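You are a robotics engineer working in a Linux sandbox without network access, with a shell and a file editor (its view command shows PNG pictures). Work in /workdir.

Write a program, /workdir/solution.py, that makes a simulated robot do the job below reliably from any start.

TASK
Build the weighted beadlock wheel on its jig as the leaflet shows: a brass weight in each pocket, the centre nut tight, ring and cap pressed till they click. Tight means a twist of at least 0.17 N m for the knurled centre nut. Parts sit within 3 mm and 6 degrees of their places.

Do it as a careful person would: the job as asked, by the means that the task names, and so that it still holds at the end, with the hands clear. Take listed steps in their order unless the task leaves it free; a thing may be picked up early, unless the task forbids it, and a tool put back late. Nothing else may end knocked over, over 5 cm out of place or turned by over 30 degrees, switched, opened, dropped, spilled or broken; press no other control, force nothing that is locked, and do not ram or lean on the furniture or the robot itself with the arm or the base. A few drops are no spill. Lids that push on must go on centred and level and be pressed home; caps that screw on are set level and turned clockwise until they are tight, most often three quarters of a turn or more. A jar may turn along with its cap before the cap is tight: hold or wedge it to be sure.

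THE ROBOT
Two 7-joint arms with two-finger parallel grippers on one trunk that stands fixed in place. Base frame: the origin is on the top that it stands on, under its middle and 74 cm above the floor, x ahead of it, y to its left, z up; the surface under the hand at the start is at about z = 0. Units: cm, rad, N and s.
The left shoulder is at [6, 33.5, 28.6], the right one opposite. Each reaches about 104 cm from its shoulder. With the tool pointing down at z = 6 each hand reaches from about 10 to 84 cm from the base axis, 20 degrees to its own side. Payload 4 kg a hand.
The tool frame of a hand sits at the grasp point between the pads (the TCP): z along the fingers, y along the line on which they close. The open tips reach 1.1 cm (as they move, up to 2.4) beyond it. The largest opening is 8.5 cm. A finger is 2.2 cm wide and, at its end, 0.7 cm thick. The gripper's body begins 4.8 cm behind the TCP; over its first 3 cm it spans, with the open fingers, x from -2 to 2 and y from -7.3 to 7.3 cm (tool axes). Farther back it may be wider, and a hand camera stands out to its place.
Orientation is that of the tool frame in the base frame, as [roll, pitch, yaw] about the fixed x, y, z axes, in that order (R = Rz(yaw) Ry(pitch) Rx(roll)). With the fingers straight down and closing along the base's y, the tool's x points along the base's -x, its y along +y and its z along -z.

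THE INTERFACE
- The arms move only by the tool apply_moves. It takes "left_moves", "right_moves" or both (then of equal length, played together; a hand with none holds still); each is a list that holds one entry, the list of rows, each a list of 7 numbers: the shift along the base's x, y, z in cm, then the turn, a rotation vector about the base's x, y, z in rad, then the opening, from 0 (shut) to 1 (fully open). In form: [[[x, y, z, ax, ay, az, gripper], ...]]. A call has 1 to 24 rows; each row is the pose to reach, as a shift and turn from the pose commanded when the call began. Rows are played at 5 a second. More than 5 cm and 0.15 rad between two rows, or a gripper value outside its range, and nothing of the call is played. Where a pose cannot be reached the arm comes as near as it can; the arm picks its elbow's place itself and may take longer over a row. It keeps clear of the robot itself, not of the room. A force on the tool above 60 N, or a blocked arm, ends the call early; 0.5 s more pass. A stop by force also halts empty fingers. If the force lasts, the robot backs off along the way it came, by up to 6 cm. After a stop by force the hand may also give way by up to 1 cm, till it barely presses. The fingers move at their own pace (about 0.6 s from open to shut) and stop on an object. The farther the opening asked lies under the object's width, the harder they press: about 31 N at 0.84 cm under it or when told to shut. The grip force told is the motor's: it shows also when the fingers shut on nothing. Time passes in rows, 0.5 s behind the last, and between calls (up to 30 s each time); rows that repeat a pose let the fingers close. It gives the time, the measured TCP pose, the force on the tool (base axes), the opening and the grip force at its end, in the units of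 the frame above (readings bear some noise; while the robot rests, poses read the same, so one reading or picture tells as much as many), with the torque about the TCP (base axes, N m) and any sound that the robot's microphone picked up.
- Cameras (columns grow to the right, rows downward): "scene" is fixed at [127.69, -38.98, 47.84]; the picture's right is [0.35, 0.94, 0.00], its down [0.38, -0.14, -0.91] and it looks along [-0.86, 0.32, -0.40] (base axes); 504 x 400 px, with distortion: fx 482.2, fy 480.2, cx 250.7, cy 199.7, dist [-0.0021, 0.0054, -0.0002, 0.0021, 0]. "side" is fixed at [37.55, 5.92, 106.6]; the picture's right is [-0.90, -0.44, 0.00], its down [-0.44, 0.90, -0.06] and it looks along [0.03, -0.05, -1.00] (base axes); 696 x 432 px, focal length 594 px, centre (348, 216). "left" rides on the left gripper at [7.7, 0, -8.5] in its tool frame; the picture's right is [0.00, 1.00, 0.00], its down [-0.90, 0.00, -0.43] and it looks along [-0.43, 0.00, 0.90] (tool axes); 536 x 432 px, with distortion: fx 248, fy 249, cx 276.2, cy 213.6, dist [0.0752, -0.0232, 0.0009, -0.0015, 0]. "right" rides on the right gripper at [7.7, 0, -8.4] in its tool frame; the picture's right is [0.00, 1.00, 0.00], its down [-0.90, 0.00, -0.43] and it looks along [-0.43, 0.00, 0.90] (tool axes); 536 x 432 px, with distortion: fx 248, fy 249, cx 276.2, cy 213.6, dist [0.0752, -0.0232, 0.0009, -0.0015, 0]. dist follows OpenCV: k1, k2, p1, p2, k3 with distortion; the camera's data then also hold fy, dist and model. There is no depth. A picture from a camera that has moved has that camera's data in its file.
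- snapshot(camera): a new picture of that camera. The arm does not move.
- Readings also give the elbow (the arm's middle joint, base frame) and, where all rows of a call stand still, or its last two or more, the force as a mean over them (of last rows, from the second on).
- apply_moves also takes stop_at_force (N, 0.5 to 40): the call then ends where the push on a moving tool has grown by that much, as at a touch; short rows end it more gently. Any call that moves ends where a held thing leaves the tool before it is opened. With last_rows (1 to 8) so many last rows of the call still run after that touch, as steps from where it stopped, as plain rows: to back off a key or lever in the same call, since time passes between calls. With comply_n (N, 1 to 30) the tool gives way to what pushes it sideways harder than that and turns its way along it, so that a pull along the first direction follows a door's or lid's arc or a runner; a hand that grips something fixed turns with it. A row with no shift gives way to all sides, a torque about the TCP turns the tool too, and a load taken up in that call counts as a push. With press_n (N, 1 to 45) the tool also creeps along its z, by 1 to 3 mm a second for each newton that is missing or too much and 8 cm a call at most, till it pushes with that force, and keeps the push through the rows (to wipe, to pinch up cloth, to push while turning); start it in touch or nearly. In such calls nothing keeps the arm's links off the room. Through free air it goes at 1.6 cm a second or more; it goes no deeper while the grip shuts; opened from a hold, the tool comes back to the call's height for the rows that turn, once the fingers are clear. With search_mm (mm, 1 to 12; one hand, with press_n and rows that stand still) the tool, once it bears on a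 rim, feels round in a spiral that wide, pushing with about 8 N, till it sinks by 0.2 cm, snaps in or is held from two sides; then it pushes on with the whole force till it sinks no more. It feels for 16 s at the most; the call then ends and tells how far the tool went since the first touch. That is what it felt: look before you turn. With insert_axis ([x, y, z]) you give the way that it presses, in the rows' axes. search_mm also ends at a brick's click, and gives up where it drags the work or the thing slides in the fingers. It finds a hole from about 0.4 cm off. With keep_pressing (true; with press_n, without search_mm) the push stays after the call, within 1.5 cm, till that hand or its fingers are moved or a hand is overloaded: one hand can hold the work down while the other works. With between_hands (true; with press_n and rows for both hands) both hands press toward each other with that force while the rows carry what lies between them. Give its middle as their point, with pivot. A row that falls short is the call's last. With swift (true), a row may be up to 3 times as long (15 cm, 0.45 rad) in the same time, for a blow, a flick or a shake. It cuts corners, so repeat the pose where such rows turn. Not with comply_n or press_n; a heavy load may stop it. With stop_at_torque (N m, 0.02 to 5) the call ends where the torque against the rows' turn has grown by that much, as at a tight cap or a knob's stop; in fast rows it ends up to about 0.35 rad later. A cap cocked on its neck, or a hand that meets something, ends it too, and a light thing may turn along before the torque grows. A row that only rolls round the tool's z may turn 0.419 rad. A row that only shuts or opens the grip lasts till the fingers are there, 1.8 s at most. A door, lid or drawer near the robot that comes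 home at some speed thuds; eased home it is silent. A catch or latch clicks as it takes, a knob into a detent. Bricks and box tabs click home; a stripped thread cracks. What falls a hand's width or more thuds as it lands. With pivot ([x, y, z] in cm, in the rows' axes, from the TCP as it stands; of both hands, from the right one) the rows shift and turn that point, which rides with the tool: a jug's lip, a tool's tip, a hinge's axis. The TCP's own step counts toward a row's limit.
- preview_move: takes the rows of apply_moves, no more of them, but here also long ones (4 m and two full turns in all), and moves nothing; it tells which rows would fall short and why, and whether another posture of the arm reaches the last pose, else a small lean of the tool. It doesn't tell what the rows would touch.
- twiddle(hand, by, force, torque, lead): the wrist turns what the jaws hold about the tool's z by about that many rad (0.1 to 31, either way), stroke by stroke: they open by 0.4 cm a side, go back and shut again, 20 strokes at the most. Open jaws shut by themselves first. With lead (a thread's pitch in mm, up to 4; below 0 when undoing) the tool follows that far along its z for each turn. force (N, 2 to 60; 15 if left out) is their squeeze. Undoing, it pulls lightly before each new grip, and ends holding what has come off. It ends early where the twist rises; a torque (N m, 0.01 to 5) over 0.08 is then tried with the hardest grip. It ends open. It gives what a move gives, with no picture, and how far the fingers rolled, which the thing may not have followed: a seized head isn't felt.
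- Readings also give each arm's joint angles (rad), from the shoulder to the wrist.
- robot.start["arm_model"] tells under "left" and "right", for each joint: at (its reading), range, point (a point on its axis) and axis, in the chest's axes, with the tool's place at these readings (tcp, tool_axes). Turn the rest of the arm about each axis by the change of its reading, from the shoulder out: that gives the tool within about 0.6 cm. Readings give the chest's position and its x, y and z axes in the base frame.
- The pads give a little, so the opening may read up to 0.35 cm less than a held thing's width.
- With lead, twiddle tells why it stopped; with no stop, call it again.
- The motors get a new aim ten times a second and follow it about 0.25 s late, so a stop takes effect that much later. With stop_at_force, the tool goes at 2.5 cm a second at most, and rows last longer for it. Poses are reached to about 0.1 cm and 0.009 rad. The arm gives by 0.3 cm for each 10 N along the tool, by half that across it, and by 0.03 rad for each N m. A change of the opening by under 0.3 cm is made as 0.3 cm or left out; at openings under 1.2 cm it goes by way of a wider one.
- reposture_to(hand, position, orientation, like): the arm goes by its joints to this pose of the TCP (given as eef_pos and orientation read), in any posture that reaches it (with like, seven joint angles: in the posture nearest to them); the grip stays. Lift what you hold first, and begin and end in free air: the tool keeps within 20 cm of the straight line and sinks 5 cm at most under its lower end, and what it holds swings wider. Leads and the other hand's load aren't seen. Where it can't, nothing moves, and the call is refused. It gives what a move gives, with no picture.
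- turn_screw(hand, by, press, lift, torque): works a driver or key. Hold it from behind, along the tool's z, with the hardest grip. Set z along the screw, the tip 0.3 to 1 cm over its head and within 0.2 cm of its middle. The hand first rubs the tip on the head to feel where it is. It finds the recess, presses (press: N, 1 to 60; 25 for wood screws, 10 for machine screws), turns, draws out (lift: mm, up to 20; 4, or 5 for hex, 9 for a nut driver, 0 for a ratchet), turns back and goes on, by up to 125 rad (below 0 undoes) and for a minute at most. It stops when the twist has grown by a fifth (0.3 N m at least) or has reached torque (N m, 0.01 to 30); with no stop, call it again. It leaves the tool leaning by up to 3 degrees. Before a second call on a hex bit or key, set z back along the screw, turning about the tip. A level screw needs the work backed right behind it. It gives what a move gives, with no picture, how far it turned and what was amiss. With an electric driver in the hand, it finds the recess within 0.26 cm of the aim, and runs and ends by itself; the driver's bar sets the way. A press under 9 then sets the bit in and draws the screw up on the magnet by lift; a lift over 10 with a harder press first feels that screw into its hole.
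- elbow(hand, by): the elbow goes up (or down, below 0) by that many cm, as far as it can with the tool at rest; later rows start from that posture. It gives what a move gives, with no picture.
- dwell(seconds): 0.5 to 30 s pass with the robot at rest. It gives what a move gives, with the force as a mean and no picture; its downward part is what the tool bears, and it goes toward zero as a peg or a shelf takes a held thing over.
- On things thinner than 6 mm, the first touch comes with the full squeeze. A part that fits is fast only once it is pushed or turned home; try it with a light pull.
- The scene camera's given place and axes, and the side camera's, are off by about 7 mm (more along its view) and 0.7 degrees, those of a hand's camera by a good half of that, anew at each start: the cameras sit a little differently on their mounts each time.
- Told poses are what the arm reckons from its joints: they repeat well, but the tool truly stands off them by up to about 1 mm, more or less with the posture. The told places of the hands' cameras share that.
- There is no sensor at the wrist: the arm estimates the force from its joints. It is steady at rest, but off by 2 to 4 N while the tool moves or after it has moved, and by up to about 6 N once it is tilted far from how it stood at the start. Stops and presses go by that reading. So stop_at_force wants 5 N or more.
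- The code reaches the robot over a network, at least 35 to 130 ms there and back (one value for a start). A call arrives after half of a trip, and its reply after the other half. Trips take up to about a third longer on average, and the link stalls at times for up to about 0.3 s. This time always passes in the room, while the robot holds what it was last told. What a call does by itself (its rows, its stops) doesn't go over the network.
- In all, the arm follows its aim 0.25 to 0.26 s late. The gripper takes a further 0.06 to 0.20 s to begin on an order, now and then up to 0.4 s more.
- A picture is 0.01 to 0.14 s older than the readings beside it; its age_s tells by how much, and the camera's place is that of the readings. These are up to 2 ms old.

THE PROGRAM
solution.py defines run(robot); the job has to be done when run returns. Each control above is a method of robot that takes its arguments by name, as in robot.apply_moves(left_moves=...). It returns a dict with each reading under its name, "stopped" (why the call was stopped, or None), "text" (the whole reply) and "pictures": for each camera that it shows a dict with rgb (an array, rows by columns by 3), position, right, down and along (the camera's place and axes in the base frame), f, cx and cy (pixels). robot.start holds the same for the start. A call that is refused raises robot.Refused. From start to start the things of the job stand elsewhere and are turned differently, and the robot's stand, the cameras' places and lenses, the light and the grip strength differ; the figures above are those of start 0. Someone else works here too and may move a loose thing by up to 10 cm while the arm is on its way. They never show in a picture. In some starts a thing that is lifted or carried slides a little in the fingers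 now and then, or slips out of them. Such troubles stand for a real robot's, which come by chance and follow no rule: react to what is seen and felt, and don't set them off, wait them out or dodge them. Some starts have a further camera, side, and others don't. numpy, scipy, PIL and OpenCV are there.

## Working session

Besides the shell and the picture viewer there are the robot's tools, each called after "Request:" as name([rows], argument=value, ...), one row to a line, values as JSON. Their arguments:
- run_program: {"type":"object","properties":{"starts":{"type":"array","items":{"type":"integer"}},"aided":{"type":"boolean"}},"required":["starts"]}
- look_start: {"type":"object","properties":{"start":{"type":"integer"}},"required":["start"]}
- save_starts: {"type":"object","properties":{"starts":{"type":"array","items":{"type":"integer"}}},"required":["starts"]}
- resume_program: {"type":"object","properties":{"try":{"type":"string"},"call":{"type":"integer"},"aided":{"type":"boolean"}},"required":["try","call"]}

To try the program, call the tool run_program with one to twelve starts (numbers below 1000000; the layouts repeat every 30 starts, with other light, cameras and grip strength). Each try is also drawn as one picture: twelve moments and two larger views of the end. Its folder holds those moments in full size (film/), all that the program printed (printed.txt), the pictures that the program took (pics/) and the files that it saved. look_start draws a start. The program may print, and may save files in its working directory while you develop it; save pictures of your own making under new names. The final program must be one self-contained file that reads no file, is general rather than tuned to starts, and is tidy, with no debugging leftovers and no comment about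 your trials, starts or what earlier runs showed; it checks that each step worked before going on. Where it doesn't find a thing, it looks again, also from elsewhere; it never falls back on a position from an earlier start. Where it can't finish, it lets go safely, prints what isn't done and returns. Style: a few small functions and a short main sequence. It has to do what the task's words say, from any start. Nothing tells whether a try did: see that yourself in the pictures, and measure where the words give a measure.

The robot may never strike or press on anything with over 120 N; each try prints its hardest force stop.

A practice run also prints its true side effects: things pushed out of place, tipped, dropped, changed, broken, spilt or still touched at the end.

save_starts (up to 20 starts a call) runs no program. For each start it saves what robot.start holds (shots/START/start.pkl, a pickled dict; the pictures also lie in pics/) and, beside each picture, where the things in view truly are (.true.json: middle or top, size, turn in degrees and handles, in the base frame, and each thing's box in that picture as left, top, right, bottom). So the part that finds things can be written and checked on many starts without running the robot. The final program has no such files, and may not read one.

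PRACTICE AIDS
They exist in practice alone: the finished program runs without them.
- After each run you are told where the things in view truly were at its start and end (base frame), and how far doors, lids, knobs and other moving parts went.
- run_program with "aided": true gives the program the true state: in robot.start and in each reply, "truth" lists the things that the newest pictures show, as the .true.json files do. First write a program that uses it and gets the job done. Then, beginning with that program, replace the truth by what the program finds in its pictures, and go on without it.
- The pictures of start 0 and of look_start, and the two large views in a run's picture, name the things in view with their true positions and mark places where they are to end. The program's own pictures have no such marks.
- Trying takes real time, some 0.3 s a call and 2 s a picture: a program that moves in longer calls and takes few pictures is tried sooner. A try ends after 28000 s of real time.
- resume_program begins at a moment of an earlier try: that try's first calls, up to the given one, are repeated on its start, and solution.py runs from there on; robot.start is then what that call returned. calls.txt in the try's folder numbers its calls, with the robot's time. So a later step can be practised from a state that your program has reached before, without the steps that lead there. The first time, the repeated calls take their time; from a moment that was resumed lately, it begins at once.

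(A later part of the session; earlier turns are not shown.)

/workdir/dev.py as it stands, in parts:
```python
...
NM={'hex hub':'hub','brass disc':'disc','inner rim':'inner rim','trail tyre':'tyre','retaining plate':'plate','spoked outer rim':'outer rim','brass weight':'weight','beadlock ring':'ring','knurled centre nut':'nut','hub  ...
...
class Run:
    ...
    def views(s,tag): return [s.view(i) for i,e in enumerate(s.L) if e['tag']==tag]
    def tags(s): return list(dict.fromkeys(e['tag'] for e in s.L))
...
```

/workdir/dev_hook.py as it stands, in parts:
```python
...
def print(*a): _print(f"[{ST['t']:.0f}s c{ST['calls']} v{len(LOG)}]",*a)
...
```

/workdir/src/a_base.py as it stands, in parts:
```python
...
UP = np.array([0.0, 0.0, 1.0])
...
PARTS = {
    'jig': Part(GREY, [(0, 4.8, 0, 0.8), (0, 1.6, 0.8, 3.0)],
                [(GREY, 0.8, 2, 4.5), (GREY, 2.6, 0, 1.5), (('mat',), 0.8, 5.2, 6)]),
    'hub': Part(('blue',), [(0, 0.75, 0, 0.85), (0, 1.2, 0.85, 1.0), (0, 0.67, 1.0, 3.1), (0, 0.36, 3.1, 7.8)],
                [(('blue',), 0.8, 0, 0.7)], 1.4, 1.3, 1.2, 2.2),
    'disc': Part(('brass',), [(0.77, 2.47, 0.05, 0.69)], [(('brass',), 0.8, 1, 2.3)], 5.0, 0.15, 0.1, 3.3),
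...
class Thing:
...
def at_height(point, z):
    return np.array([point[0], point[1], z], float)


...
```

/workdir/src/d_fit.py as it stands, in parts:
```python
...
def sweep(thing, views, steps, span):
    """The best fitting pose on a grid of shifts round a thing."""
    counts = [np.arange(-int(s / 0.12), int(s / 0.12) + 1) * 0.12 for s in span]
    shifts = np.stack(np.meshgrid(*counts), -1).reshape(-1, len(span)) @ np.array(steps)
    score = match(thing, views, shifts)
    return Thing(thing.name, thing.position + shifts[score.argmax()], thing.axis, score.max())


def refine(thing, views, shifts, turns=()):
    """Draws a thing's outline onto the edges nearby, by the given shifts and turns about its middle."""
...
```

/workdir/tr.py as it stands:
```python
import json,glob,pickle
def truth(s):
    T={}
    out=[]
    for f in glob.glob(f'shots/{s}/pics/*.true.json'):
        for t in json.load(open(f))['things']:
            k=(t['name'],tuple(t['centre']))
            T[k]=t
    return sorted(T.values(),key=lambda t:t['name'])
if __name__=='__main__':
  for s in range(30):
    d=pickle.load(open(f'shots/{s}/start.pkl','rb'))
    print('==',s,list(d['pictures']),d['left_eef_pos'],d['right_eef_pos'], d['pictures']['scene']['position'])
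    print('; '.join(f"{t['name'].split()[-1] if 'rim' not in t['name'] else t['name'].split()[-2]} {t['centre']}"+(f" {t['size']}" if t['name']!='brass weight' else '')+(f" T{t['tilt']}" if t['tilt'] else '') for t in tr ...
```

```bash
cd /workdir && cat src/g_handle.py src/h_build.py
```

```text
# ---------------------------------------------------------------- picking up and putting down

@dataclass
class Grasp:
    arm: Arm
    yaw: float
    tilt: float
    offset: float  # of the part from the pads' middle
    side: int      # on which side of the fingers a part lies that is gripped by its wall
    gap: float     # by which the fingers open wider than the part

    @property
    def axes(self):
        return tool_axes(self.yaw, self.tilt)

    def is_plain(self, bench, thing):
        """Whether the thing can go to the jig in this grip."""
        return thing.upright and not self.tilt and not self.offset and bench.serves_jig(self.arm)

    def upright_tilt(self, thing):
        """The tilt at which the hand would hold the thing upright."""
        return self.tilt - np.arctan2(thing.axis @ heading(self.yaw), thing.axis[2])

    def position(self, thing):
        """Where the TCP goes so that the pads cover the thing and their lower corners stay clear."""
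        part, x = thing.part, self.offset + 0.7 * np.clip(self.tilt / 0.5, -1, 1)

        def corner(tilt):
            return 1.1 * abs(np.sin(tilt)) - x * np.sin(tilt)
        point = thing.position + thing.axis * max(part.tip, part.floor + corner(self.upright_tilt(thing)))
        if abs(thing.axis[2]) < 0.5:
            point[2] = max(point[2] - 0.4, 0.1 + corner(self.tilt))
        return point - self.axes @ [x, self.side * part.wall, tip_reach(part.width)]

    def hover(self, thing):
        return backed_off(self.position(thing), self.axes, 4)

    def room(self, thing, obstacles):
        """The least gap with the fingers open, shut and on their way in."""
        place, width, least = self.position(thing), thing.part.width, 3
        for position, opening in (place, width + self.gap), (place, width), (self.hover(thing), width + self.gap):
            if least > 0:
                least = min(least, room(self.arm, position, self.axes, opening, obstacles))
        return least


def grasps(bench, thing):
    """All grasps of a thing with their costs: plain ones are cheapest, since the part then goes straight in."""
    direction = np.arctan2(thing.axis[1], thing.axis[0])
    for arm in bench.arms:
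        if thing.upright:
            poses = [(arm.outward(thing.position) + turn, tilt, 0.4 * abs(turn) + 10 * abs(tilt) + 4 * bool(tilt))
                     for turn in np.arange(-23, 24) * 0.13 for tilt in (0, -0.2, 0.2, -0.35, 0.35, -0.5, 0.5, 0.62)]
        else:
            lean = np.arccos(thing.axis[2])
            poses = [(yaw, tilt, 10 * (not stands_up(thing.name, tilt - sign * lean)) + abs(tilt))
                     for yaw, sign in ((direction, 1), (direction + np.pi, -1))
                     for tilt in (0, -0.25, 0.25, -0.5, 0.62, -0.75, -0.95)]
        offsets = (0, -0.55, 0.55) if thing.name == 'weight' and thing.upright else (0,)
        base = bench.bother(arm, thing) + 4 * (not bench.serves_jig(arm))
        for (yaw, tilt, cost), offset, side in product(poses, offsets, (1, -1) if thing.part.wall else (1,)):
            if not (offset and tilt):
                yield base + cost + 7 * abs(offset), arm, yaw, tilt, offset, side


def clear_grasps(bench, thing, dearest=np.inf, without=()):
    """The grasps that leave room, the best first; one that leaves little counts as dearer."""
    obstacles = {arm: bench.obstacles(arm, but=[thing, *without]) for arm in bench.arms}
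    queue = [(cost + 2 * (1.1 - gap), i, gap, False, option) for i, (cost, *option) in enumerate(grasps(bench, thing))
             for gap in (1.1, 0.6)]
    heapify(queue)
    while queue and queue[0][0] < dearest:
        cost, i, gap, checked, option = heappop(queue)
        grasp = Grasp(*option, gap)
        if checked:
            yield grasp
        elif (free := grasp.room(thing, obstacles[grasp.arm])) > 0.05:
            heappush(queue, (cost + 2 * max(1 - free, 0) + 20 * max(0.35 - free, 0), i, gap, True, option))


def plan_grasp(bench, thing):
    return next((grasp for grasp in islice(clear_grasps(bench, thing), 40)
                 if bench.way(grasp.arm, grasp.hover(thing), grasp.yaw, grasp.tilt)), None)


def pick(bench, thing, grasp):
    arm, axes, part = grasp.arm, grasp.axes, thing.part
    arm.asked = part.width + grasp.gap
    bench.travel(arm, grasp.hover(thing), grasp.yaw, grasp.tilt)
    view = arm.look()
    seen = refine(sweep(thing, [view], np.eye(3)[:2], (0.25, 0.25)), [view], np.eye(3)[:2])
    if seen.quality < 0.6 * thing.quality:
        raise Failed(f'the {thing.name} has moved')
    place = grasp.position(seen)
    arm.line(backed_off(place, axes, 2), axes)
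    if not arm.feel(place, axes, 0.4) and np.linalg.norm(arm.position - place) > 0.2:
        arm.back_off(5)
        raise Failed(f'the fingers met something beside the {thing.name}')
    arm.settle(place, axes)
    arm.open_to(0)
    if abs(arm.opening - part.width + 0.05) > 0.3:
        arm.let_go()
        arm.back_off(5)
        raise Failed(f'the fingers missed the {thing.name}')
    arm.take_in(seen)
    arm.load.position[1] = grasp.side * part.wall
    arm.sighted = sighting(arm)
    bench.loose.remove(thing)
    arm.back_off(6.5)


def sighting(arm):
    """How well the load shows at each of SLIDES across the fingers."""
    return ndimage.gaussian_filter1d(match(arm.held, [arm.look()], SLIDES[:, None] * arm.axes[:, 0]), 1)


def check_load(arm):
    """Makes sure that the load still sits in the fingers as it did when they took it."""
    scores, first = sighting(arm), SLIDES[np.argmax(arm.sighted * (abs(SLIDES) < 0.21))]
    if scores[abs(SLIDES - first) < 0.11].max() < 0.86 * scores.max():
        raise Failed(f'the {arm.load.name} has slid in the fingers')


def upright_tilt(arm):
    return np.arctan2(-arm.load.axis[0], -arm.load.axis[2])


def leans(name):
    """How far the hand may lean to set a part down; a weight rights itself from a small tilt."""
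    return (-0.75, 0.62) if name == 'weight' else (-0.98, 0.66)


def stands_up(name, tilt):
    return abs(np.clip(tilt, *leans(name)) - tilt) < (0.24 if name == 'weight' else 0.02)


def free_spots(bench, radius):
    """Places on the bare mat that an arm which serves the jig reaches from above, the nearest first."""
    spots = GRID[::8, ::8][clearing(bench.survey.mat & bench.survey.table)[::8, ::8] > radius + 2.5]
    spots = spots[apart(spots, bench.jig) > radius + 9]
    for thing in bench.loose:
        spots = spots[apart(spots, thing.middle) > radius + max(thing.part.radius, thing.part.height / 2) + 3]
    reach = [apart(spots, arm.shoulder) for arm in bench.arms if bench.serves_jig(arm)]
    spots = spots[np.any([(r > 28 + radius) & (r < 66) for r in reach], 0) & (spots[:, 0] > 15)]
    return spots[np.argsort(apart(spots, bench.active.position) + apart(spots, bench.jig))]


def plan_put_down(bench, arm):
    """A free place and a pose of the hand that stands the load there, upright if the hand can lean so far."""
    load, obstacles = arm.load, bench.obstacles(arm)
    stands = stands_up(load.name, upright_tilt(arm))
    tilt = np.clip(upright_tilt(arm), *leans(load.name)) if stands else arm.tilt
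    for spot, turn in product(free_spots(bench, load.part.radius), sorted(np.arange(-2.4, 2.5, 0.4), key=abs)):
        yaw = arm.outward(spot) + turn
        axes = tool_axes(yaw, tilt)
        thing = Thing(load.name, spot, axes @ load.axis)
        thing.position = spot - UP * balls_of(thing)[:, 2].min()
        place = thing.position - axes @ load.position
        if room(arm, place, axes, arm.opening + 1, obstacles) > 1.5:
            thing = Thing(load.name, spot) if stands else thing
            if any(clear_grasps(bench, thing, 3.5 if stands else 9)) and bench.way(arm, place + 5 * UP, yaw, tilt):
                return thing, place, yaw, tilt
    raise Failed(f'there is no free place for the {load.name}')


def put_down(bench, arm):
    thing, place, yaw, tilt = plan_put_down(bench, arm)
    bench.travel(arm, place + 5 * UP, yaw, tilt)
    arm.line(place + 1.2 * UP, tool_axes(yaw, tilt))
    arm.feel(place - 0.6 * UP, tool_axes(yaw, tilt), 0.15)
    arm.let_go()
    arm.back_off(6)
    bench.loose.append(thing)


def fetch(bench, name):
    """Takes a part upright in a plain grip; one that allows no such grip is first moved to a free place."""
    for _ in range(6):
        thing = bench.find(name)
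        grasp = None if name == 'disc' and bench.weights_on(thing) else plan_grasp(bench, thing)
        if grasp is None:
            make_room(bench, thing)
            continue
        pick(bench, thing, grasp)
        if grasp.is_plain(bench, thing):
            return grasp.arm
        put_down(bench, grasp.arm)
    raise Failed(f'the {name} could not be brought into a good grip')


def make_room(bench, thing):
    """Moves a loose thing away that keeps the fingers from another."""
    near = [other for other in bench.loose if other is not thing and apart(other.position, thing.position) < 16]
    near.sort(key=lambda other: apart(other.position, thing.position) - other.part.radius)
    if not (any(clear_grasps(bench, thing, without=near)) and any(move_aside(bench, other) for other in near)):
        raise Failed(f'the {thing.name} cannot be gripped where it is')


def move_aside(bench, guess):
    """Tells whether the place is clear now."""
    thing = bench.inspect(guess) if guess in bench.loose else None
    grasp = thing and plan_grasp(bench, thing)
    if grasp:
        pick(bench, thing, grasp)
        put_down(bench, grasp.arm)
    return bool(grasp or not thing)


# ---------------------------------------------------------------- building

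def probes():
    """Aims round a point, the nearest first."""
    rings = [radius * heading(np.arange(count) * 2 * np.pi / count * stride)
             for radius, count, stride in ((0, 2, 1), (0.12, 7, 3), (0.23, 11, 4), (0.34, 13, 5))]
    return np.vstack(rings)


def bring_over(bench, arm, target, yaws):
    """Carries the load upright to stand just over a point; gives the tool's axes there."""
    obstacles, tilt = bench.obstacles(arm), upright_tilt(arm)
    hover = at_height(target, max(target[2] + 1.5, SHAFT_TOP + 0.8 - arm.load.part.tip))

    def pose(point, yaw):
        return point - tool_axes(yaw, tilt) @ arm.load.position, tool_axes(yaw, tilt)
    yaw = max(yaws, key=lambda yaw: min(room(arm, *pose(hover, yaw), arm.opening + 1, obstacles), 0.3))
    bench.travel(arm, pose(hover, yaw)[0], yaw, tilt)
    check_load(arm)
    if any(arm.feel(*pose(target + 0.4 * UP, yaw), 0.4) for _ in range(3)):
        arm.settle(*pose(target, yaw))
        return tool_axes(yaw, tilt)
    raise Failed(f'something was in the way of the {arm.load.name}')


def lower(arm, target, axes, slack=0.15):
    """Lowers the load to a point; where it is held up, it taps round for the opening."""
    for i, probe in enumerate(probes()):
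        place = target + probe - axes @ arm.load.position
        if i:
            arm.line(at_height(place, arm.position[2] + 0.3), axes)
        arm.feel(place - 0.1 * UP, axes, 0.2)
        if arm.over(target) < slack:
            return
    raise Failed(f'the {arm.load.name} did not go down to its seat')


def release(bench, arm, gap=0.9):
    bench.built.append(arm.held)
    arm.let_go(gap)
    arm.rise_to(15)


def round_yaws(arm):
    return arm.outward(arm.jig) + np.array([0, 0.8, -0.8, 1.6, -1.6])


def set_on(bench, arm):
    """Threads the load over the shaft and down to its seat."""
    axes = bring_over(bench, arm, at_height(arm.jig, SHAFT_TOP + 0.45), round_yaws(arm))
    lower(arm, at_height(arm.jig, arm.load.part.seat), axes)


def fit_plain(bench, arm):
    set_on(bench, arm)
    release(bench, arm)


def fit_hub(bench, arm):
    """Turns the hub on the socket under a light push till its hex foot drops in."""
    seat = at_height(arm.jig, arm.load.part.seat)
    axes = bring_over(bench, arm, seat + 1.3 * UP, round_yaws(arm))
    for i, probe in enumerate(probes()[1:9]):
        arm.settle(seat + probe + 1.2 * UP - axes @ arm.load.position, axes)
        arm.feel(seat + probe + 0.3 * UP - axes @ arm.load.position, axes, 0.1)
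        if arm.over(seat) > 0.5:
            turns = Rotation.from_rotvec(np.linspace(0.05, 1.2, 24)[:, None] * UP * (-1) ** i).as_matrix() @ axes
            arm.play([(at_height(seat + probe - turned @ arm.load.position, arm.position[2]), turned)
                      for turned in turns], press_n=10, stop_at_torque=0.3)
            axes = tool_axes(arm.yaw, upright_tilt(arm))
        if 0.15 < arm.over(seat) < 0.6:
            arm.press(10)
        if arm.over(seat) < 0.25:
            return release(bench, arm)
    raise Failed('the hub did not go into its socket')


def pocket(arm, angle, z):
    return at_height(arm.jig, z) + 1.55 * heading(angle)


def look_down(bench, arm, z=13):
    """A view from straight over the jig."""
    obstacles = bench.obstacles(arm)
    for yaw in sorted(arm.outward(arm.jig) + np.arange(-2.4, 2.5, 0.2), key=lambda yaw: abs(wrap(yaw - arm.yaw))):
        place = at_height(arm.jig, z) - 7.7 * heading(yaw)
        if room(arm, place, tool_axes(yaw), arm.opening, obstacles) > 1.5:
            bench.travel(arm, place, yaw)
            return arm.look()
    raise Failed('the jig cannot be seen from above')


def read_pockets(bench, arm):
    """Finds how the inner rim is turned and which of its pockets hold a weight."""
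    view = look_down(bench, arm)
    edge, _ = circle(0.55, 0, 0.1)
    angles = bench.pockets + np.linspace(-np.pi / 6, np.pi / 6, 121)[:, None]
    strengths = []
    for z in (5.8, 6.6):
        centres = pocket(arm, angles, z)[:, :, None]
        pixels = view.project(centres + edge)
        normals = pixels - view.project(centres)
        strength = contrast(view, pixels, normals / np.linalg.norm(normals, axis=-1, keepdims=True))
        strengths.append((strength / (strength + 3 * EDGE)).mean(-1))
    bench.pockets = angles[ndimage.gaussian_filter1d(np.max(strengths, 0).mean(1), 2).argmax()]
    tops = view.project(pocket(arm, bench.pockets, 6.6)[:, None] + 0.7 * edge)
    brass, glare = (view.sample(view.colours[colour], tops).mean(1) for colour in ('brass', 'glare'))
    bench.filled = brass + glare * bench.filled > 0.3
    bench.built = [thing for thing in bench.built if thing.name != 'weight']
    bench.built += [Thing('weight', pocket(arm, angle, 4.4)) for angle in bench.pockets[bench.filled]]


def fit_inner_rim(bench, arm):
    fit_plain(bench, arm)
    read_pockets(bench, arm)


def fit_weight(bench, arm):
    """Sets a weight part way into an empty pocket, the fingers to either side of the shaft, and lets it drop."""
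    index = bench.filled.argmin()
    angle = bench.pockets[index]
    axes = bring_over(bench, arm, pocket(arm, angle, 6.25), [angle, angle + np.pi])
    lower(arm, pocket(arm, angle, 5.35), axes, slack=0.22)
    release(bench, arm, 0.6)
    bench.filled[index] = True
    read_pockets(bench, arm)
    if not bench.filled[index]:
        raise Dropped('a weight did not stay in its pocket')


def fit_ring(bench, arm):
    """Lays the ring on and presses it home with the fingertips."""
    clicks = arm.clicks
    fit_plain(bench, arm)
    arm.open_to(4.5)
    for turn, force in ((0, 22), (1.5, 28), (-0.8, 35), (0.7, 42)):
        axes = tool_axes(arm.outward(arm.jig) + turn)
        arm.line(at_height(arm.jig, 12.4), axes)
        arm.feel(at_height(arm.jig, 10.9), axes, 0.15)
        arm.press(force, rows=10)
        arm.rise_to(14)
        if arm.clicks > clicks:
            return
    bench.built.pop()
    raise Stuck('the ring did not click')


def fit_nut(bench, arm):
    """Runs the nut down its thread, then tightens it twice over."""
    set_on(bench, arm)
    nut, lowest, arm.load, tight = arm.held, arm.position[2] - 0.75, None, 0
    for _ in range(9):
        arm.reading = arm.robot.twiddle(hand=arm.hand, by=12.5, lead=1.25, force=15, torque=0.25 + 0.04 * tight)
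        tight, gone = tight + arm.told('rose to the torque'), arm.told('nothing')
        arm.open_to(3.6)
        if gone or tight == 2:
            break
        arm.line(at_height(arm.jig, max(arm.position[2], lowest)), tool_axes(arm.yaw))
    arm.rise_to(15)
    if not tight:
        raise Dropped('the nut fell off the shaft') if gone else Stuck('the nut did not come tight')
    bench.built.append(nut)


def fit_cap(bench, arm):
    seat, clicks = at_height(arm.jig, arm.load.part.seat), arm.clicks
    axes = bring_over(bench, arm, seat + 0.8 * UP, round_yaws(arm))
    for i, probe in enumerate(probes()[1:12]):
        place = seat + probe - axes @ arm.load.position
        arm.settle(place + 0.7 * UP, axes)
        arm.feel(place - 0.3 * UP, axes, 0.15)
        arm.press(min(16 + 4 * i, 32))
        if arm.clicks > clicks:
            return release(bench, arm)
    raise Failed('the cap did not click')


FITTING = {'hub': fit_hub, 'inner rim': fit_inner_rim, 'weight': fit_weight,
           'ring': fit_ring, 'nut': fit_nut, 'cap': fit_cap}


def clear_jig(bench):
    while weights := bench.weights_on(bench.built[0], margin=0.3):
        if not move_aside(bench, weights[0]):
            make_room(bench, bench.loose[-1])


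def build(bench, name):
    if bench.wanted(name):
        FITTING.get(name, fit_plain)(bench, fetch(bench, name))


def recover(bench, trouble):
    """After a step that failed: puts down what a hand holds, and looks for what fell."""
    arm = bench.active
    if arm.load:
        arm.rise_to(arm.position[2] + SHAFT_TOP + 1 - arm.held.position[2])
        put_down(bench, arm)
    if isinstance(trouble, Dropped):
        arm.rise_to(15)
        bench.take_stock(bench.overview())


def persist(bench, step, *arguments):
    trouble = None
    for _ in range(7):
        try:
            if trouble:
                print(f'Trying again, as {trouble}.')
                recover(bench, trouble)
            return step(bench, *arguments)
        except Failed as failure:
            trouble = failure
    raise Stuck(trouble)


def withdraw(bench):
    """Empties the hands and takes them clear of the work."""
    for arm in bench.active, bench.other(bench.active):
        with suppress(Failed, bench.refused):
            if arm.load:
                recover(bench, None)
        with suppress(Failed, bench.refused):
            if arm.load:
                arm.feel(at_height(arm.position, 2), step=0.4)
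                arm.let_go()
            arm.rise_to(15)
            bench.park(arm)


def run(robot):
    bench = Bench(robot)
    try:
        persist(bench, Bench.prepare)
        persist(bench, clear_jig)
        while missing := bench.missing():
            persist(bench, build, missing[0])
        print('The wheel is built.')
    except (Stuck, robot.Refused) as trouble:
        print(f'Stopped, as {trouble}. Not done: {", ".join(bench.missing())}.')
    withdraw(bench)
```

```bash
cd /workdir && cat dev.py dev_hook.py ed.py mk_ex.py lg.sh; ls; ls runs | tail -20; free -m; df -h . | tail -1
```

```text
import pickle,glob,sys,time,types,numpy as np,cv2
from tr import truth
np.set_printoptions(precision=2,suppress=True,linewidth=200)
for f in sorted(glob.glob('src/*.py')): exec(compile(open(f).read(),f,'exec'))
NM={'hex hub':'hub','brass disc':'disc','inner rim':'inner rim','trail tyre':'tyre','retaining plate':'plate','spoked outer rim':'outer rim','brass weight':'weight','beadlock ring':'ring','knurled centre nut':'nut','hub cap':'cap','leaflet':'leaflet','weight block':'block','ring rest':'rest'}
def put(arm,pos,axes,opening):
    h=arm.hand; arm.reading={h+'_eef_pos':list(pos),h+'_orientation':list(Rotation.from_matrix(axes).as_euler('xyz')),h+'_opening':opening,h+'_joint angles':[0]*7,'text':''}
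    arm.reading[h+'_joint angles'][6]=-arm.side*wrap(arm.yaw-arm.outward(pos-31*axes[:,2]))
def fake_bench():
    return Bench(types.SimpleNamespace(Refused=KeyError,start={'left_opening':4,'right_opening':4}))
class Run:
    def __init__(s,d):
        s.D=pickle.load(open(d+'/views.pkl','rb')); s.B=fake_bench(); s.A={a.hand:a for a in s.B.arms}; s.L=s.D['views']
        for h,a in s.A.items(): a.mount=s.D['mount'][h]; a.jig=s.D['jig'][h]
        s.T=[(NM[t['name']],np.array(t['centre']),t) for t in truth(int(d.split('start')[-1])%30)]
    def view(s,i):
        e=s.L[i]; a=s.A[e['hand']]; put(a,*e['pose']); v=View(dict(e['pic'],rgb=cv2.imdecode(e['jpg'],1)),a); v.truth=e['truth']; v.tag=e['tag']; v.index=i; return v
    def views(s,tag): return [s.view(i) for i,e in enumerate(s.L) if e['tag']==tag]
    def tags(s): return list(dict.fromkeys(e['tag'] for e in s.L))
def draw(view,things,zoom=4,half=45,centre=None,raw=False):
    c=view.project(things[0].middle if centre is None else centre); M=np.array([[zoom,0,zoom*(half-c[0])],[0,zoom,zoom*(half-c[1])]],float)
    im=cv2.warpAffine(np.clip(255*(view.rgb/255.)**0.75,0,255).astype(np.uint8),M,(int(2*half*zoom),)*2,flags=cv2.INTER_CUBIC)[:,:,::-1].copy()
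    for t in ([] if raw else things):
        for u in view.project(t.position+outline(t,view)[0]):
            p=((u-c+half)*zoom).round().astype(int)
            if (p>=0).all() and (p<im.shape[0]-1).all(): im[p[1]:p[1]+2,p[0]:p[0]+2]=(255,0,255)
    return im
def sheet(ims,n,f='pics/a.png'):
    ims=list(ims)+[ims[0]*0]*(-len(ims)%n); cv2.imwrite(f,np.vstack([np.hstack(ims[i:i+n]) for i in range(0,len(ims),n)]))

import sys,pickle,traceback,time
NM={'hex hub':'hub','brass disc':'disc','inner rim':'inner rim','trail tyre':'tyre','retaining plate':'plate','spoked outer rim':'outer rim','brass weight':'weight','beadlock ring':'ring','knurled centre nut':'nut','hub cap':'cap','leaflet':'leaflet','weight block':'block','ring rest':'rest'}
LOG=[]; TAG=['']; ST=dict(t=0,calls=0,truth=None,bench=None)
_print=print
def print(*a): _print(f"[{ST['t']:.0f}s c{ST['calls']} v{len(LOG)}]",*a)
def _look(self):
    r=self.robot.snapshot(camera=self.hand); p=dict(r['pictures'][self.hand]); v=View(p,self); ST['truth']=r.get('truth')
    LOG.append(dict(tag=TAG[0],hand=self.hand,jpg=cv2.imencode('.png',p['rgb'])[1],pic={k:x for k,x in p.items() if k!='rgb'},pose=v.hand,truth=r.get('truth'),time=ST['t'],load=self.load and (self.load.name,self.load.position.copy(),self.load.axis.copy())))
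    return v
Arm.look=_look
STD=('time_s','stops so far','left_','right_','chest','left joints allow','right joints allow')
class Timed:
    def __init__(s,r): s._r=r; s.start=r.start; s.Refused=r.Refused; s.t0=time.time()
    def __getattr__(s,n):
        f=getattr(s._r,n)
        def g(**k):
            ST['calls']+=1; r=f(**k); ST['t']=r.get('time_s',ST['t'])
            if n!='snapshot':
                h=k.get('hand') or ('left' if 'left_moves' in k else 'right')
                ex=[l.replace('the force on the tool changed by as much as was asked','F').replace('stopped in ','').replace(' (right hand)','').replace(' (left hand)','').replace('tool went since the first touch','went').split('; the commanded pose')[0][:230] for l in r['text'].split('\n') if l and not l.startswith(STD)]
                if ex or 'press_n' in k: print('    ~',n if n!='apply_moves' else '',h[0],{a:b for a,b in k.items() if not a.endswith('moves') and a not in('hand','stop_at_force')} or '',r[h+'_eef_pos'],'F',r[h+'_wrist_force'],ex,r[h+'_joint angles'] if 'reach' in r['text'] else '')
                q=r[h+'_joint angles']
                if q[1]<0.0 or abs(q[0])>1.7: print('    ~ POSTURE',h,q,r[h+'_eef_pos'])
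            return r
        return g
def terr(t):
    if not ST['truth'] or t is None: return ''
    c=[x for x in ST['truth'] if NM[x['name']]==t.name]
    if not c: return 'notruth'
    x=min(c,key=lambda x:np.linalg.norm(x['centre']-t.middle)); return f"err{t.middle-x['centre']}"+(f" T{x['tilt']}" if x['tilt'] else '')
def sh(t): return 'None' if t is None else f"{t.name}{t.position}"+('' if t.axis[2]>.999 else f" ax{t.axis}")+f" q{t.quality:.2f}"
def hook(owner,name,before=None,after=None,tag=None):
    f=owner[name] if isinstance(owner,dict) else getattr(owner,name)
    def g(*a,**k):
        old=TAG[0]
        if tag: TAG[0]=tag(*a)
        if before: print(before(*a))
        try: r=f(*a,**k)
        finally: TAG[0]=old
        if after: print(after(r,*a))
        return r
    if isinstance(owner,dict): owner[name]=g
    else: setattr(owner,name,g)
G=globals()
hook(Bench,'overview',tag=lambda *a:'survey' if not LOG else f'survey{len(LOG)}')
hook(Bench,'take_stock',after=lambda r,b,v:'stock '+' '.join(f"{t.name}{t.position[:2].round()}{t.quality:.2f}" for t in b.loose))
hook(Bench,'calibrate',tag=lambda *a:'cal',after=lambda r,b,a:f"cal {a.hand} {a.mount*[1,1,1,57,57,57]} {a.jig}")
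hook(Bench,'inspect',tag=lambda b,g:f'close {g.name} {len(LOG)} {g.position[0]:.2f} {g.position[1]:.2f} {g.position[2]:.2f}',after=lambda r,b,g:f"  inspect {g.name}{g.position[:2]} -> {sh(r)} {terr(r)}")
hook(G,'pick',tag=lambda b,t,g:f'hover {t.name}',after=lambda r,b,t,g:f"  picked {g.arm.hand} rel{wrap(g.yaw-g.arm.outward(t.position)):.1f} tilt{g.tilt} off{g.offset} gap{g.gap} o{g.arm.opening} load {sh(g.arm.load)}")
hook(G,'sighting',tag=lambda a:f'inhand {a.load.name}',after=lambda r,a:f"  sight {SLIDES[r.argmax()]:.2f} q{r.max():.2f} {terr(a.held)} o{a.opening}")
hook(G,'put_down',after=lambda r,b,a:f"  put down {sh(b.loose[-1])}")
hook(G,'lower',after=lambda r,a,t,*k:f"  lower {a.held.position-t}")
hook(G,'read_pockets',tag=lambda *a:'pockets',after=lambda r,b,a:f"  pockets phase {np.degrees(b.pockets[0]):.1f} filled {b.filled*1} true "+str([x['yaw']%60 for x in ST['truth'] or [] if x['name']=='inner rim']))
_init=Bench.__init__
def _i(s,r): _init(s,r); ST['bench']=s
Bench.__init__=_i
_run=run
def run(robot):
    sys.stdout=open('log.txt','w',buffering=1); np.set_printoptions(precision=2,suppress=True,linewidth=200)
    r=Timed(robot)
    try: _run(r)
    except Exception: print(traceback.format_exc())
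    b=ST['bench']; pickle.dump(dict(views=LOG,checks=CHECKS,mount={a.hand:a.mount for a in b.arms},jig={a.hand:a.jig for a in b.arms}),open('views.pkl','wb'))
    if b.survey: S=b.survey; np.savez_compressed('map.npz',mat=S.mat,tall=S.tall,table=S.table,wood=S.wood)
    print('wall',round(time.time()-r.t0),'cpu',round(time.process_time()),'MB',__import__('resource').getrusage(0).ru_maxrss//1024)
CHECKS={}
def _chk(b,n):
    L=lambda T:[(t.name,t.position.tolist(),t.axis.tolist(),float(t.quality)) for t in T]
    CHECKS[ST['calls']]=dict(loose=L(b.loose),built=L(b.built),pockets=b.pockets.tolist(),filled=b.filled.tolist(),active=b.arms.index(b.active))
    return f'== {n}'
hook(G,'build',before=_chk)
def sub(f,a,b,n=1):
    f='src/'+f+'.py' if '.' not in f else f
    s=open(f).read(); assert s.count(a)>=1,(f,a); open(f,'w').write(s.replace(a,b) if n==0 else s.replace(a,b,n))
def between(f,a,b,new):
    f='src/'+f+'.py' if '.' not in f else f
    s=open(f).read(); i=s.index(a); j=s.index(b,i) if b else len(s); open(f,'w').write(s[:i]+new+s[j:])
"""mk_ex.py RUN file: solution.py = src + hook + state of that run + experiment(bench) from file"""
import sys,glob,pickle,base64,os
run,f=sys.argv[1:3]; D=pickle.load(open(run+'/views.pkl','rb'))
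S=dict(mount={h:list(map(float,m)) for h,m in D['mount'].items()},jig={h:list(map(float,m)) for h,m in D['jig'].items()})
s=''.join(open(x).read() for x in sorted(glob.glob('src/*.py')))+open('dev_hook.py').read()
s+=f"\nSTATE={S!r}\nMAPB={base64.b64encode(open(run+'/map.npz','rb').read())!r}\nCHECK={D.get('checks',{}).get(int(sys.argv[3])) if len(sys.argv)>3 else None!r}\n"+'''
def _run(robot):
    import io,base64
    b=Bench(robot); b.survey=Survey.__new__(Survey); M=dict(np.load(io.BytesIO(base64.b64decode(MAPB)))); Survey.wood=property(lambda s,f=Survey.wood.fget:f(s) if hasattr(s,'layers') else M['wood']); b.survey.__dict__.update({k:M[k] for k in('mat','tall','table')})
    for a in b.arms: a.mount=np.array(STATE['mount'][a.hand]); a.jig=np.array(STATE['jig'][a.hand])
    b.jig=b.arms[0].jig; b.built=[Thing('jig',b.jig)]; b.scenery=np.vstack([robot_balls(),scenery_balls(b.survey,b.jig)])
    if CHECK:
        mk=lambda L:[Thing(n,np.array(p),np.array(a),q) for n,p,a,q in L]
        b.loose,b.built,b.pockets,b.filled=mk(CHECK['loose']),mk(CHECK['built']),np.array(CHECK['pockets']),np.array(CHECK['filled']); b.active=b.arms[CHECK['active']]
    experiment(b)
'''+open(f).read()
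open('solution.py','w').write(s)
#!/bin/bash
# lg.sh RUN_start from to
grep -v POSTURE runs/$1/log.txt | cut -c1-${4:-210} | awk -v a=${2:-0} -v b=${3:-99999} '{t=$1; gsub(/[^0-9]/,"",t); if (t+0>=a && t+0<=b) print}'
cam.py
dev.py
dev_collect.py
dev_hook.py
ed.py
ex1.py
ex2.py
ex3.py
ex4.py
ex5.py
ex6.py
ex7.py
ex7a.py
ex8.py
ex_cock.py
ex_hub.py
lg.sh
lib0.py
lib1.py
maps
mk_ex.py
mk_maps.py
mount8_left.npy
mount8_right.npy
pics
runs
shots
sim.py
sl.py
solution.py
src
src_021
st.py
start0
t1.py
t_bundle.py
t_cal.py
t_cal2.py
t_col.py
t_det.py
t_fit.py
t_geo.py
t_map.py
t_mast.py
t_ov.py
t_pd.py
t_prof.py
t_recal.py
t_slow.py
t_way.py
tr.py
vis.py
022_start13
022_start14
022_start15
022_start2
022_start6
022_start9
023_start12
024_start13
025_start120
025_start121
025_start122
025_start123
025_start124
025_start126
025_start127
025_start130
025_start131
025_start142
025_start144
025_start145
               total        used        free      shared  buff/cache   available
Mem:            3984         341        3481          13         388        3643
Swap:              0           0           0
/dev/vda        252G  3.8G   78G   5% /
```

```bash
cd /workdir; ./lg.sh 025_start121 0 99999 190 | tail -60
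```

```text
[1821s c877 v175]   sight 0.09 q0.44 err[-0.28 -0.05  0.01] T180 o2.27
[1828s c882 v175]     ~  r  [30.44, -15.04, 13.18] F [-1.0, 0.2, -0.1] ['row 5: F'] 
[1830s c883 v175]     ~  r {'press_n': 16} [30.52, -14.98, 12.91] F [-2.4, -0.3, 15.0] [] 
[1836s c887 v175]     ~  r  [30.6, -15.02, 12.93] F [-1.3, 0.4, -0.2] ['row 7: F'] 
[1838s c888 v175]     ~  r {'press_n': 20} [30.63, -14.98, 12.47] F [-2.0, 0.4, 19.8] [] 
[1846s c893 v175]     ~  r {'press_n': 24} [30.39, -14.89, 12.45] F [-3.0, -4.0, 23.4] [] 
[1854s c898 v175]     ~  r {'press_n': 28} [30.67, -14.98, 12.44] F [-1.1, -4.5, 28.1] [] 
[1862s c903 v175]     ~  r {'press_n': 32} [30.61, -14.81, 12.41] F [-6.3, -4.3, 33.1] [] 
[1869s c908 v175]     ~  r {'press_n': 32} [30.61, -14.94, 12.43] F [-4.7, -5.8, 32.6] [] 
[1877s c913 v175]     ~  r {'press_n': 32} [30.59, -14.89, 12.4] F [-2.7, -1.9, 31.4] [] 
[1885s c918 v175]     ~  r {'press_n': 32} [30.46, -14.96, 12.41] F [-4.9, -2.5, 32.0] [] 
[1893s c923 v175]     ~  r {'press_n': 32} [30.8, -14.87, 12.42] F [-4.9, -2.1, 31.3] [] 
[1901s c928 v175]     ~  r {'press_n': 32} [30.44, -14.77, 12.41] F [-4.4, -3.4, 31.4] [] 
[1909s c933 v175]     ~  r {'press_n': 32} [30.55, -15.04, 12.43] F [-3.6, -2.7, 29.8] [] 
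[1909s c933 v175] Trying again, as the cap did not click.
[1919s c938 v175]     ~  r  [38.0, -22.02, 2.43] F [-0.2, -0.5, 2.2] ['row 12: F'] 
[1922s c940 v175]   put down cap[ 38. -22.   0.] q0.00
[1922s c940 v175] == cap
[1930s c944 v177]   inspect cap[ 38. -22.] -> cap[ 38.1  -22.12   0.  ] q0.58 err[-0.1  -0.02  0.  ] T180
[1942s c953 v179]   sight 0.00 q0.45 err[-0.18  0.02  0.  ] T180 o2.27
[1944s c954 v179]   picked right rel-0.5 tilt0 off0 gap1.1 o2.27 load cap[0.01 0.   2.63] ax[ 0. -0. -1.] q0.00
[1947s c956 v180]   sight 0.03 q0.50 err[-0.2  -0.05  0.01] T180 o2.27
[1956s c963 v180]     ~  r  [30.49, -14.99, 13.08] F [1.0, -0.9, 0.7] ['row 5: F'] 
[1958s c964 v180]     ~  r {'press_n': 16} [30.55, -14.94, 12.84] F [0.2, -2.5, 14.3] [] 
[1964s c968 v180]     ~  r  [30.49, -15.07, 12.77] F [-0.1, -0.7, -0.9] ['row 6: F'] 
[1966s c969 v180]     ~  r {'press_n': 20} [30.6, -14.94, 12.43] F [-2.4, -2.4, 19.5] [] 
[1974s c974 v180]     ~  r {'press_n': 24} [30.41, -14.98, 12.39] F [-3.4, -2.8, 22.5] [] 
[1982s c979 v180]     ~  r {'press_n': 28} [30.56, -14.95, 12.43] F [-4.9, -2.5, 27.7] [] 
[1989s c984 v180]     ~  r {'press_n': 32} [30.64, -14.81, 12.41] F [-5.5, -5.4, 32.9] [] 
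[1997s c989 v180]     ~  r {'press_n': 32} [30.53, -14.96, 12.41] F [-5.3, -4.6, 32.6] [] 
[2005s c994 v180]     ~  r {'press_n': 32} [30.6, -14.85, 12.37] F [-5.5, -3.8, 29.7] [] 
[2012s c999 v180]     ~  r {'press_n': 32} [30.43, -14.93, 12.4] F [-3.9, -5.6, 32.9] [] 
[2020s c1004 v180]     ~  r {'press_n': 32} [30.79, -14.82, 12.41] F [-2.9, -3.1, 32.3] [] 
[2028s c1009 v180]     ~  r {'press_n': 32} [30.5, -14.75, 12.39] F [-3.4, -4.3, 33.5] [] 
[2036s c1014 v180]     ~  r {'press_n': 32} [30.53, -15.05, 12.4] F [-2.3, -2.5, 33.0] [] 
[2036s c1014 v180] Trying again, as the cap did not click.
[2046s c1019 v180]     ~  r  [37.99, -22.02, 2.41] F [-1.4, 1.2, 0.9] ['row 13: F'] 
[2049s c1021 v180]   put down cap[ 38. -22.   0.] q0.00
[2049s c1021 v180] == cap
[2056s c1025 v182]   inspect cap[ 38. -22.] -> cap[ 37.99 -22.05   0.  ] q0.60 err[-0.11 -0.05  0.  ] T180
[2069s c1034 v184]   sight -0.03 q0.45 err[-0.11 -0.02  0.  ] T180 o2.27
[2071s c1035 v184]   picked right rel-0.5 tilt0 off0 gap1.1 o2.27 load cap[-0.04  0.    2.66] ax[ 0.  0. -1.] q0.00
[2074s c1037 v185]   sight -0.06 q0.48 err[-0.13 -0.04  0.  ] T180 o2.27
[2081s c1043 v185]     ~  r  [30.49, -15.01, 13.12] F [-0.1, -0.6, -0.8] ['row 5: F'] 
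[2084s c1044 v185]     ~  r {'press_n': 16} [30.56, -14.98, 12.73] F [0.7, 0.0, 13.9] [] 
[2089s c1048 v185]     ~  r  [30.62, -15.03, 12.76] F [1.4, -1.0, -0.5] ['row 7: F'] 
[2092s c1049 v185]     ~  r {'press_n': 20} [30.69, -14.9, 12.45] F [-1.2, -3.7, 21.2] [] 
[2100s c1054 v185]     ~  r {'press_n': 24} [30.62, -14.92, 12.36] F [-4.6, -4.2, 24.5] [] 
[2108s c1059 v185]     ~  r {'press_n': 28} [30.68, -14.92, 12.41] F [-4.7, -0.7, 27.9] [] 
[2115s c1064 v185]     ~  r {'press_n': 32} [30.67, -14.74, 12.34] F [-5.4, -3.6, 31.3] [] 
[2123s c1069 v185]     ~  r {'press_n': 32} [30.61, -14.89, 12.41] F [-4.7, -2.8, 31.9] [] 
[2131s c1074 v185]     ~  r {'press_n': 32} [30.67, -14.72, 12.39] F [-4.0, -1.6, 32.5] [] 
[2138s c1079 v185]     ~  r {'press_n': 32} [30.53, -14.84, 12.34] F [-5.6, -2.2, 30.6] [] 
[2146s c1084 v185]     ~  r {'press_n': 32} [30.8, -14.76, 12.39] F [-3.6, -1.4, 31.7] [] 
[2153s c1089 v185]     ~  r {'press_n': 32} [30.67, -14.88, 12.38] F [-2.7, -4.1, 33.1] [] 
[2160s c1094 v185]     ~  r {'press_n': 32} [30.54, -14.95, 12.42] F [-5.3, -1.6, 31.4] [] 
[2160s c1094 v185] Stopped, as the cap did not click. Not done: cap.
[2170s c1099 v185]     ~  r  [38.11, -22.02, 2.4] F [0.6, -0.6, -0.6] ['row 12: F'] 
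[2173s c1101 v185]   put down cap[ 38. -22.   0.] q0.00
[2179s c1103 v185] wall 5822 cpu 127
```

```bash
cd /workdir && cat tr.py sim.py t_fit.py | head -150
```

```text
import json,glob,pickle
def truth(s):
    T={}
    out=[]
    for f in glob.glob(f'shots/{s}/pics/*.true.json'):
        for t in json.load(open(f))['things']:
            k=(t['name'],tuple(t['centre']))
            T[k]=t
    return sorted(T.values(),key=lambda t:t['name'])
if __name__=='__main__':
  for s in range(30):
    d=pickle.load(open(f'shots/{s}/start.pkl','rb'))
    print('==',s,list(d['pictures']),d['left_eef_pos'],d['right_eef_pos'], d['pictures']['scene']['position'])
    print('; '.join(f"{t['name'].split()[-1] if 'rim' not in t['name'] else t['name'].split()[-2]} {t['centre']}"+(f" {t['size']}" if t['name']!='brass weight' else '')+(f" T{t['tilt']}" if t['tilt'] else '') for t in truth(s)))
"""kinematic dry run of the planning on saved maps + true layouts"""
exec(open("dev.py").read())
import json,os,traceback
G=globals()
class Refused(Exception): pass
class Fake:
    Refused=Refused
    def __init__(s,L):
        d=pickle.load(open(f'shots/{L}/start.pkl','rb')); s.start={k:v for k,v in d.items() if k.startswith(('left_','right_'))}; s.start.update(text='',stopped=None); s.r=dict(s.start); s.t=0; s.width=0; s.worst=0
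    def apply_moves(s,**k):
        h='left' if 'left_moves' in k else 'right'; rows=np.array(k[h+'_moves'][0]); r=s.r=dict(s.r); a=[x for x in B.arms if x.hand==h][0]
        d=np.diff(np.vstack([np.zeros(7),rows]),axis=0); Rs=Rotation.from_rotvec(np.vstack([np.zeros(3),rows[:,3:6]]))
        assert np.linalg.norm(d[:,:3],axis=1).max()<5 and (Rs[1:]*Rs[:-1].inv()).magnitude().max()<0.15,'row too long'
        p=np.array(r[h+'_eef_pos'])+rows[-1,:3]; Rr=Rs[-1]*Rotation.from_euler('xyz',r[h+'_orientation']); ax=Rr.as_matrix()
        p[2]-=.3*('press_n' in k); r[h+'_eef_pos']=list(p); r[h+'_orientation']=list(Rr.as_euler('xyz')); r[h+'_opening']=rows[-1,6]*8.5 if rows[-1,6] else s.width
        q=list(r[h+'_joint angles']); q[6]=-a.side*wrap(np.arctan2(ax[0,1],-ax[1,1])-a.outward(p-31*ax[:,2])); r[h+'_joint angles']=q
        r['text']='snap' if 'press_n' in k else ''; s.t+=len(rows)*.2+.6
        return r
    def reposture_to(s,hand,position,orientation,like): s.r=dict(s.r,**{hand+'_eef_pos':position,hand+'_orientation':orientation,hand+'_joint angles':like}); return s.r
    def twiddle(s,**k): s.r=dict(s.r,text='rose to the torque'); return s.r
class FS:
    def __init__(s,views=None,heights=None): s.__dict__.update(MAP)
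    shows_mat=Survey.shows_mat
Survey=FS
Arm.look=lambda s:types.SimpleNamespace(correct=lambda m:None,arm=s)
def stock(b,views):
    b.survey=FS()
    if b.jig is None: b.jig=JIG; b.built=[Thing('jig',JIG)]
    b.scenery=np.vstack([robot_balls(),scenery_balls(b.survey,b.jig)])
    if not b.loose and len(b.built)==1: b.loose=[Thing(n,c-UP*min(c[2],PARTS[n].height/2),quality=.5) if c[2]!=.5 else lying(Thing(n,c-1.1*UP),np.radians(t['yaw']+90)) for n,c,t in T if n in PARTS]
Bench.take_stock=stock
calibrate=lambda arm,views,jig:(np.zeros(6),JIG,0.1 if len(views)>=6 else print('few cal views',len(views)) or 0.1)
def recognise(g,v,j): return Thing(g.name,g.position,g.axis,.5)
def sweep(t,*a): return Thing(t.name,t.position,t.axis,t.quality)
def refine(t,*a): return t
def sighting(a): return 1-abs(SLIDES)
def read_pockets(b,a):
    look_down(b,a); b.pockets=PH+np.arange(6)*np.pi/3
_pick=pick
def pick(b,t,g):
    R.width=t.part.width; 
    if g.tilt or g.offset or g.gap<1 or not t.upright or not b.serves_jig(g.arm): NOTE.append(f"{t.name}{t.position[:2].round()}{g.arm.hand[0]} t{g.tilt} o{g.offset} g{g.gap}"+' lying'*(not t.upright))
    _pick(b,t,g)
_put=put_down
def put_down(b,a): _put(b,a); NOTE.append(f'put {b.loose[-1].name}{b.loose[-1].position[:2].round()}')
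_lower=lower
def lower(arm,target,axes,**a):
    g=room(arm,target-axes@arm.load.position,axes,arm.opening+1,np.vstack([B.scenery,B.obstacles(arm)[len(B.scenery):len(B.scenery)+24]]))
    if g<1: NOTE.append(f'!tight {arm.load.name} {g:.1f}')
    return _lower(arm,target,axes,**a)
_init=Bench.__init__
def _i(s,r): _init(s,r); G['B']=s
Bench.__init__=_i
import json
def jig_of(L):
    f=f'maps/{L}.jig'
    return np.array(json.load(open(f)))
for L in map(int,sys.argv[1:]) if sys.argv[1:] else sorted(int(f[5:-4]) for f in glob.glob('maps/*.npz')):
    MAP=dict(np.load(f'maps/{L}.npz')); T=[(NM[t['name']],np.array(t['centre']),t) for t in truth(L)]; JIG=jig_of(L); R=Fake(L); NOTE=[]; PH=np.random.rand(); t0=time.time()
    print('==',L,JIG[:2],end=' ')
    try: run(R)
    except Exception: print(traceback.format_exc()[-400:]); break
    print('  ',' | '.join(NOTE),f'| {R.t:.0f}s cpu {time.time()-t0:.0f}')
from dev import *
ims=[]
R=Run(sys.argv[1]); seen=set()
for tag in R.tags():
    if not tag.startswith('close'): continue
    w=tag.split(); name=' '.join(w[1:-4]); p=np.array(w[-3:],float); V=R.views(tag)
    t0=time.time()
    t=sweep(Thing(name,p+[.3,-.2,0]),V,np.eye(3),(0.9,0.9,0.3)); q0=t.quality
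    t=refine(t,V,np.eye(3),np.eye(3)[:2]); u=refine(Thing(name,t.position),V,np.eye(3))
    S=[refine(Thing(name,at_height(t.position,round(p[2],1) if p[2]>.1 else 0)),[v],np.eye(3)[:2]).position[:2]-u.position[:2] for v in V]
    print(f'{name:10s} q {q0:.2f} {t.quality:.2f} err',u.position-p,'axis',t.axis[:2],'single',np.round(np.ravel(S),2),f'{time.time()-t0:.1f}s')
    if name not in seen: seen.add(name); z=min(7,150/(u.part.radius*15+12)) if name!='hub' else 3; ims.append(draw(V[1],[u],z,150/z+1e-3)[:300,:300])
sheet(ims,5)
```

```bash
cd /workdir && cat > t_flip.py <<'EOF'
exec(open('dev.py').read())
def flipped(name,p): return Thing(name,at_height(p,PARTS[name].height),-UP)
P0=PARTS['cap'].profile
P1=[(0.85,1.13,0.06,0.65),(0,1.13,0.65,0.88),(0,0.97,0.88,1.2)]
PARTS['cap'].profile=P1
for d in sorted(glob.glob('runs/02[2-5]_start*')):
    try: R=Run(d)
    except Exception as e: continue
    for tag in R.tags():
        w=tag.split()
        if not tag.startswith('close') or w[1] not in('cap','nut'): continue
        name=w[1]; p=np.array(w[-3:],float); V=R.views(tag)
        tr=[x for x in V[-1].truth or [] if NM[x['name']]==name]
        u=refine(sweep(Thing(name,at_height(p,0)),V,np.eye(3)[:2],(1.2,1.2)),V,np.eye(3)[:2])
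        f=refine(sweep(flipped(name,p),V,np.eye(3)[:2],(1.2,1.2)),V,np.eye(3)[:2])
        print(d[5:],name,'T',tr and tr[0]['tilt'],f'up {u.quality:.2f} flip {f.quality:.2f} ratio {f.quality/max(u.quality,1e-3):.2f}')
    del R
EOF
timeout 550 python3 -u t_flip.py
```

```text
022_start12 nut T 0 up 0.47 flip 0.46 ratio 0.98
022_start12 cap T 0 up 0.55 flip 0.44 ratio 0.81
022_start14 nut T 0 up 0.48 flip 0.36 ratio 0.74
022_start14 nut T 0 up 0.53 flip 0.38 ratio 0.71
022_start15 nut T 0 up 0.53 flip 0.50 ratio 0.95
022_start15 cap T 0 up 0.56 flip 0.57 ratio 1.01
022_start15 cap T 0 up 0.40 flip 0.38 ratio 0.96
022_start9 cap T 0 up 0.63 flip 0.51 ratio 0.81
022_start9 nut T 0 up 0.50 flip 0.42 ratio 0.84
022_start9 cap T 0 up 0.64 flip 0.44 ratio 0.69
025_start120 nut T 0 up 0.53 flip 0.46 ratio 0.87
025_start120 cap T 0 up 0.61 flip 0.55 ratio 0.90
025_start120 cap T 0 up 0.61 flip 0.54 ratio 0.88
025_start120 cap T 0 up 0.56 flip 0.51 ratio 0.92
025_start121 nut T 0 up 0.57 flip 0.38 ratio 0.66
025_start121 cap T 0 up 0.47 flip 0.35 ratio 0.76
025_start121 cap T 180 up 0.52 flip 0.54 ratio 1.04
025_start121 cap T 180 up 0.49 flip 0.52 ratio 1.07
025_start121 cap T 180 up 0.56 flip 0.61 ratio 1.09
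025_start121 cap T [] up 0.56 flip 0.60 ratio 1.07
025_start121 cap T 180 up 0.57 flip 0.60 ratio 1.06
025_start121 cap T 180 up 0.58 flip 0.59 ratio 1.03
025_start121 cap T 180 up 0.57 flip 0.60 ratio 1.06
025_start130 nut T 0 up 0.47 flip 0.48 ratio 1.00
025_start130 cap T 0 up 0.48 flip 0.49 ratio 1.02
025_start130 cap T 0 up 0.00 flip 0.00 ratio 0.00
025_start130 cap T 0 up 0.50 flip 0.45 ratio 0.92
025_start142 nut T 0 up 0.49 flip 0.50 ratio 1.02
025_start142 nut T 0 up 0.00 flip 0.00 ratio 0.00
025_start142 nut T 0 up 0.43 flip 0.37 ratio 0.85
025_start142 cap T 0 up 0.61 flip 0.52 ratio 0.85
025_start144 nut T 0 up 0.50 flip 0.29 ratio 0.58
025_start144 nut T 0 up 0.46 flip 0.43 ratio 0.93
025_start144 cap T 0 up 0.58 flip 0.57 ratio 0.98
025_start144 cap T 0 up 0.57 flip 0.51 ratio 0.89
```

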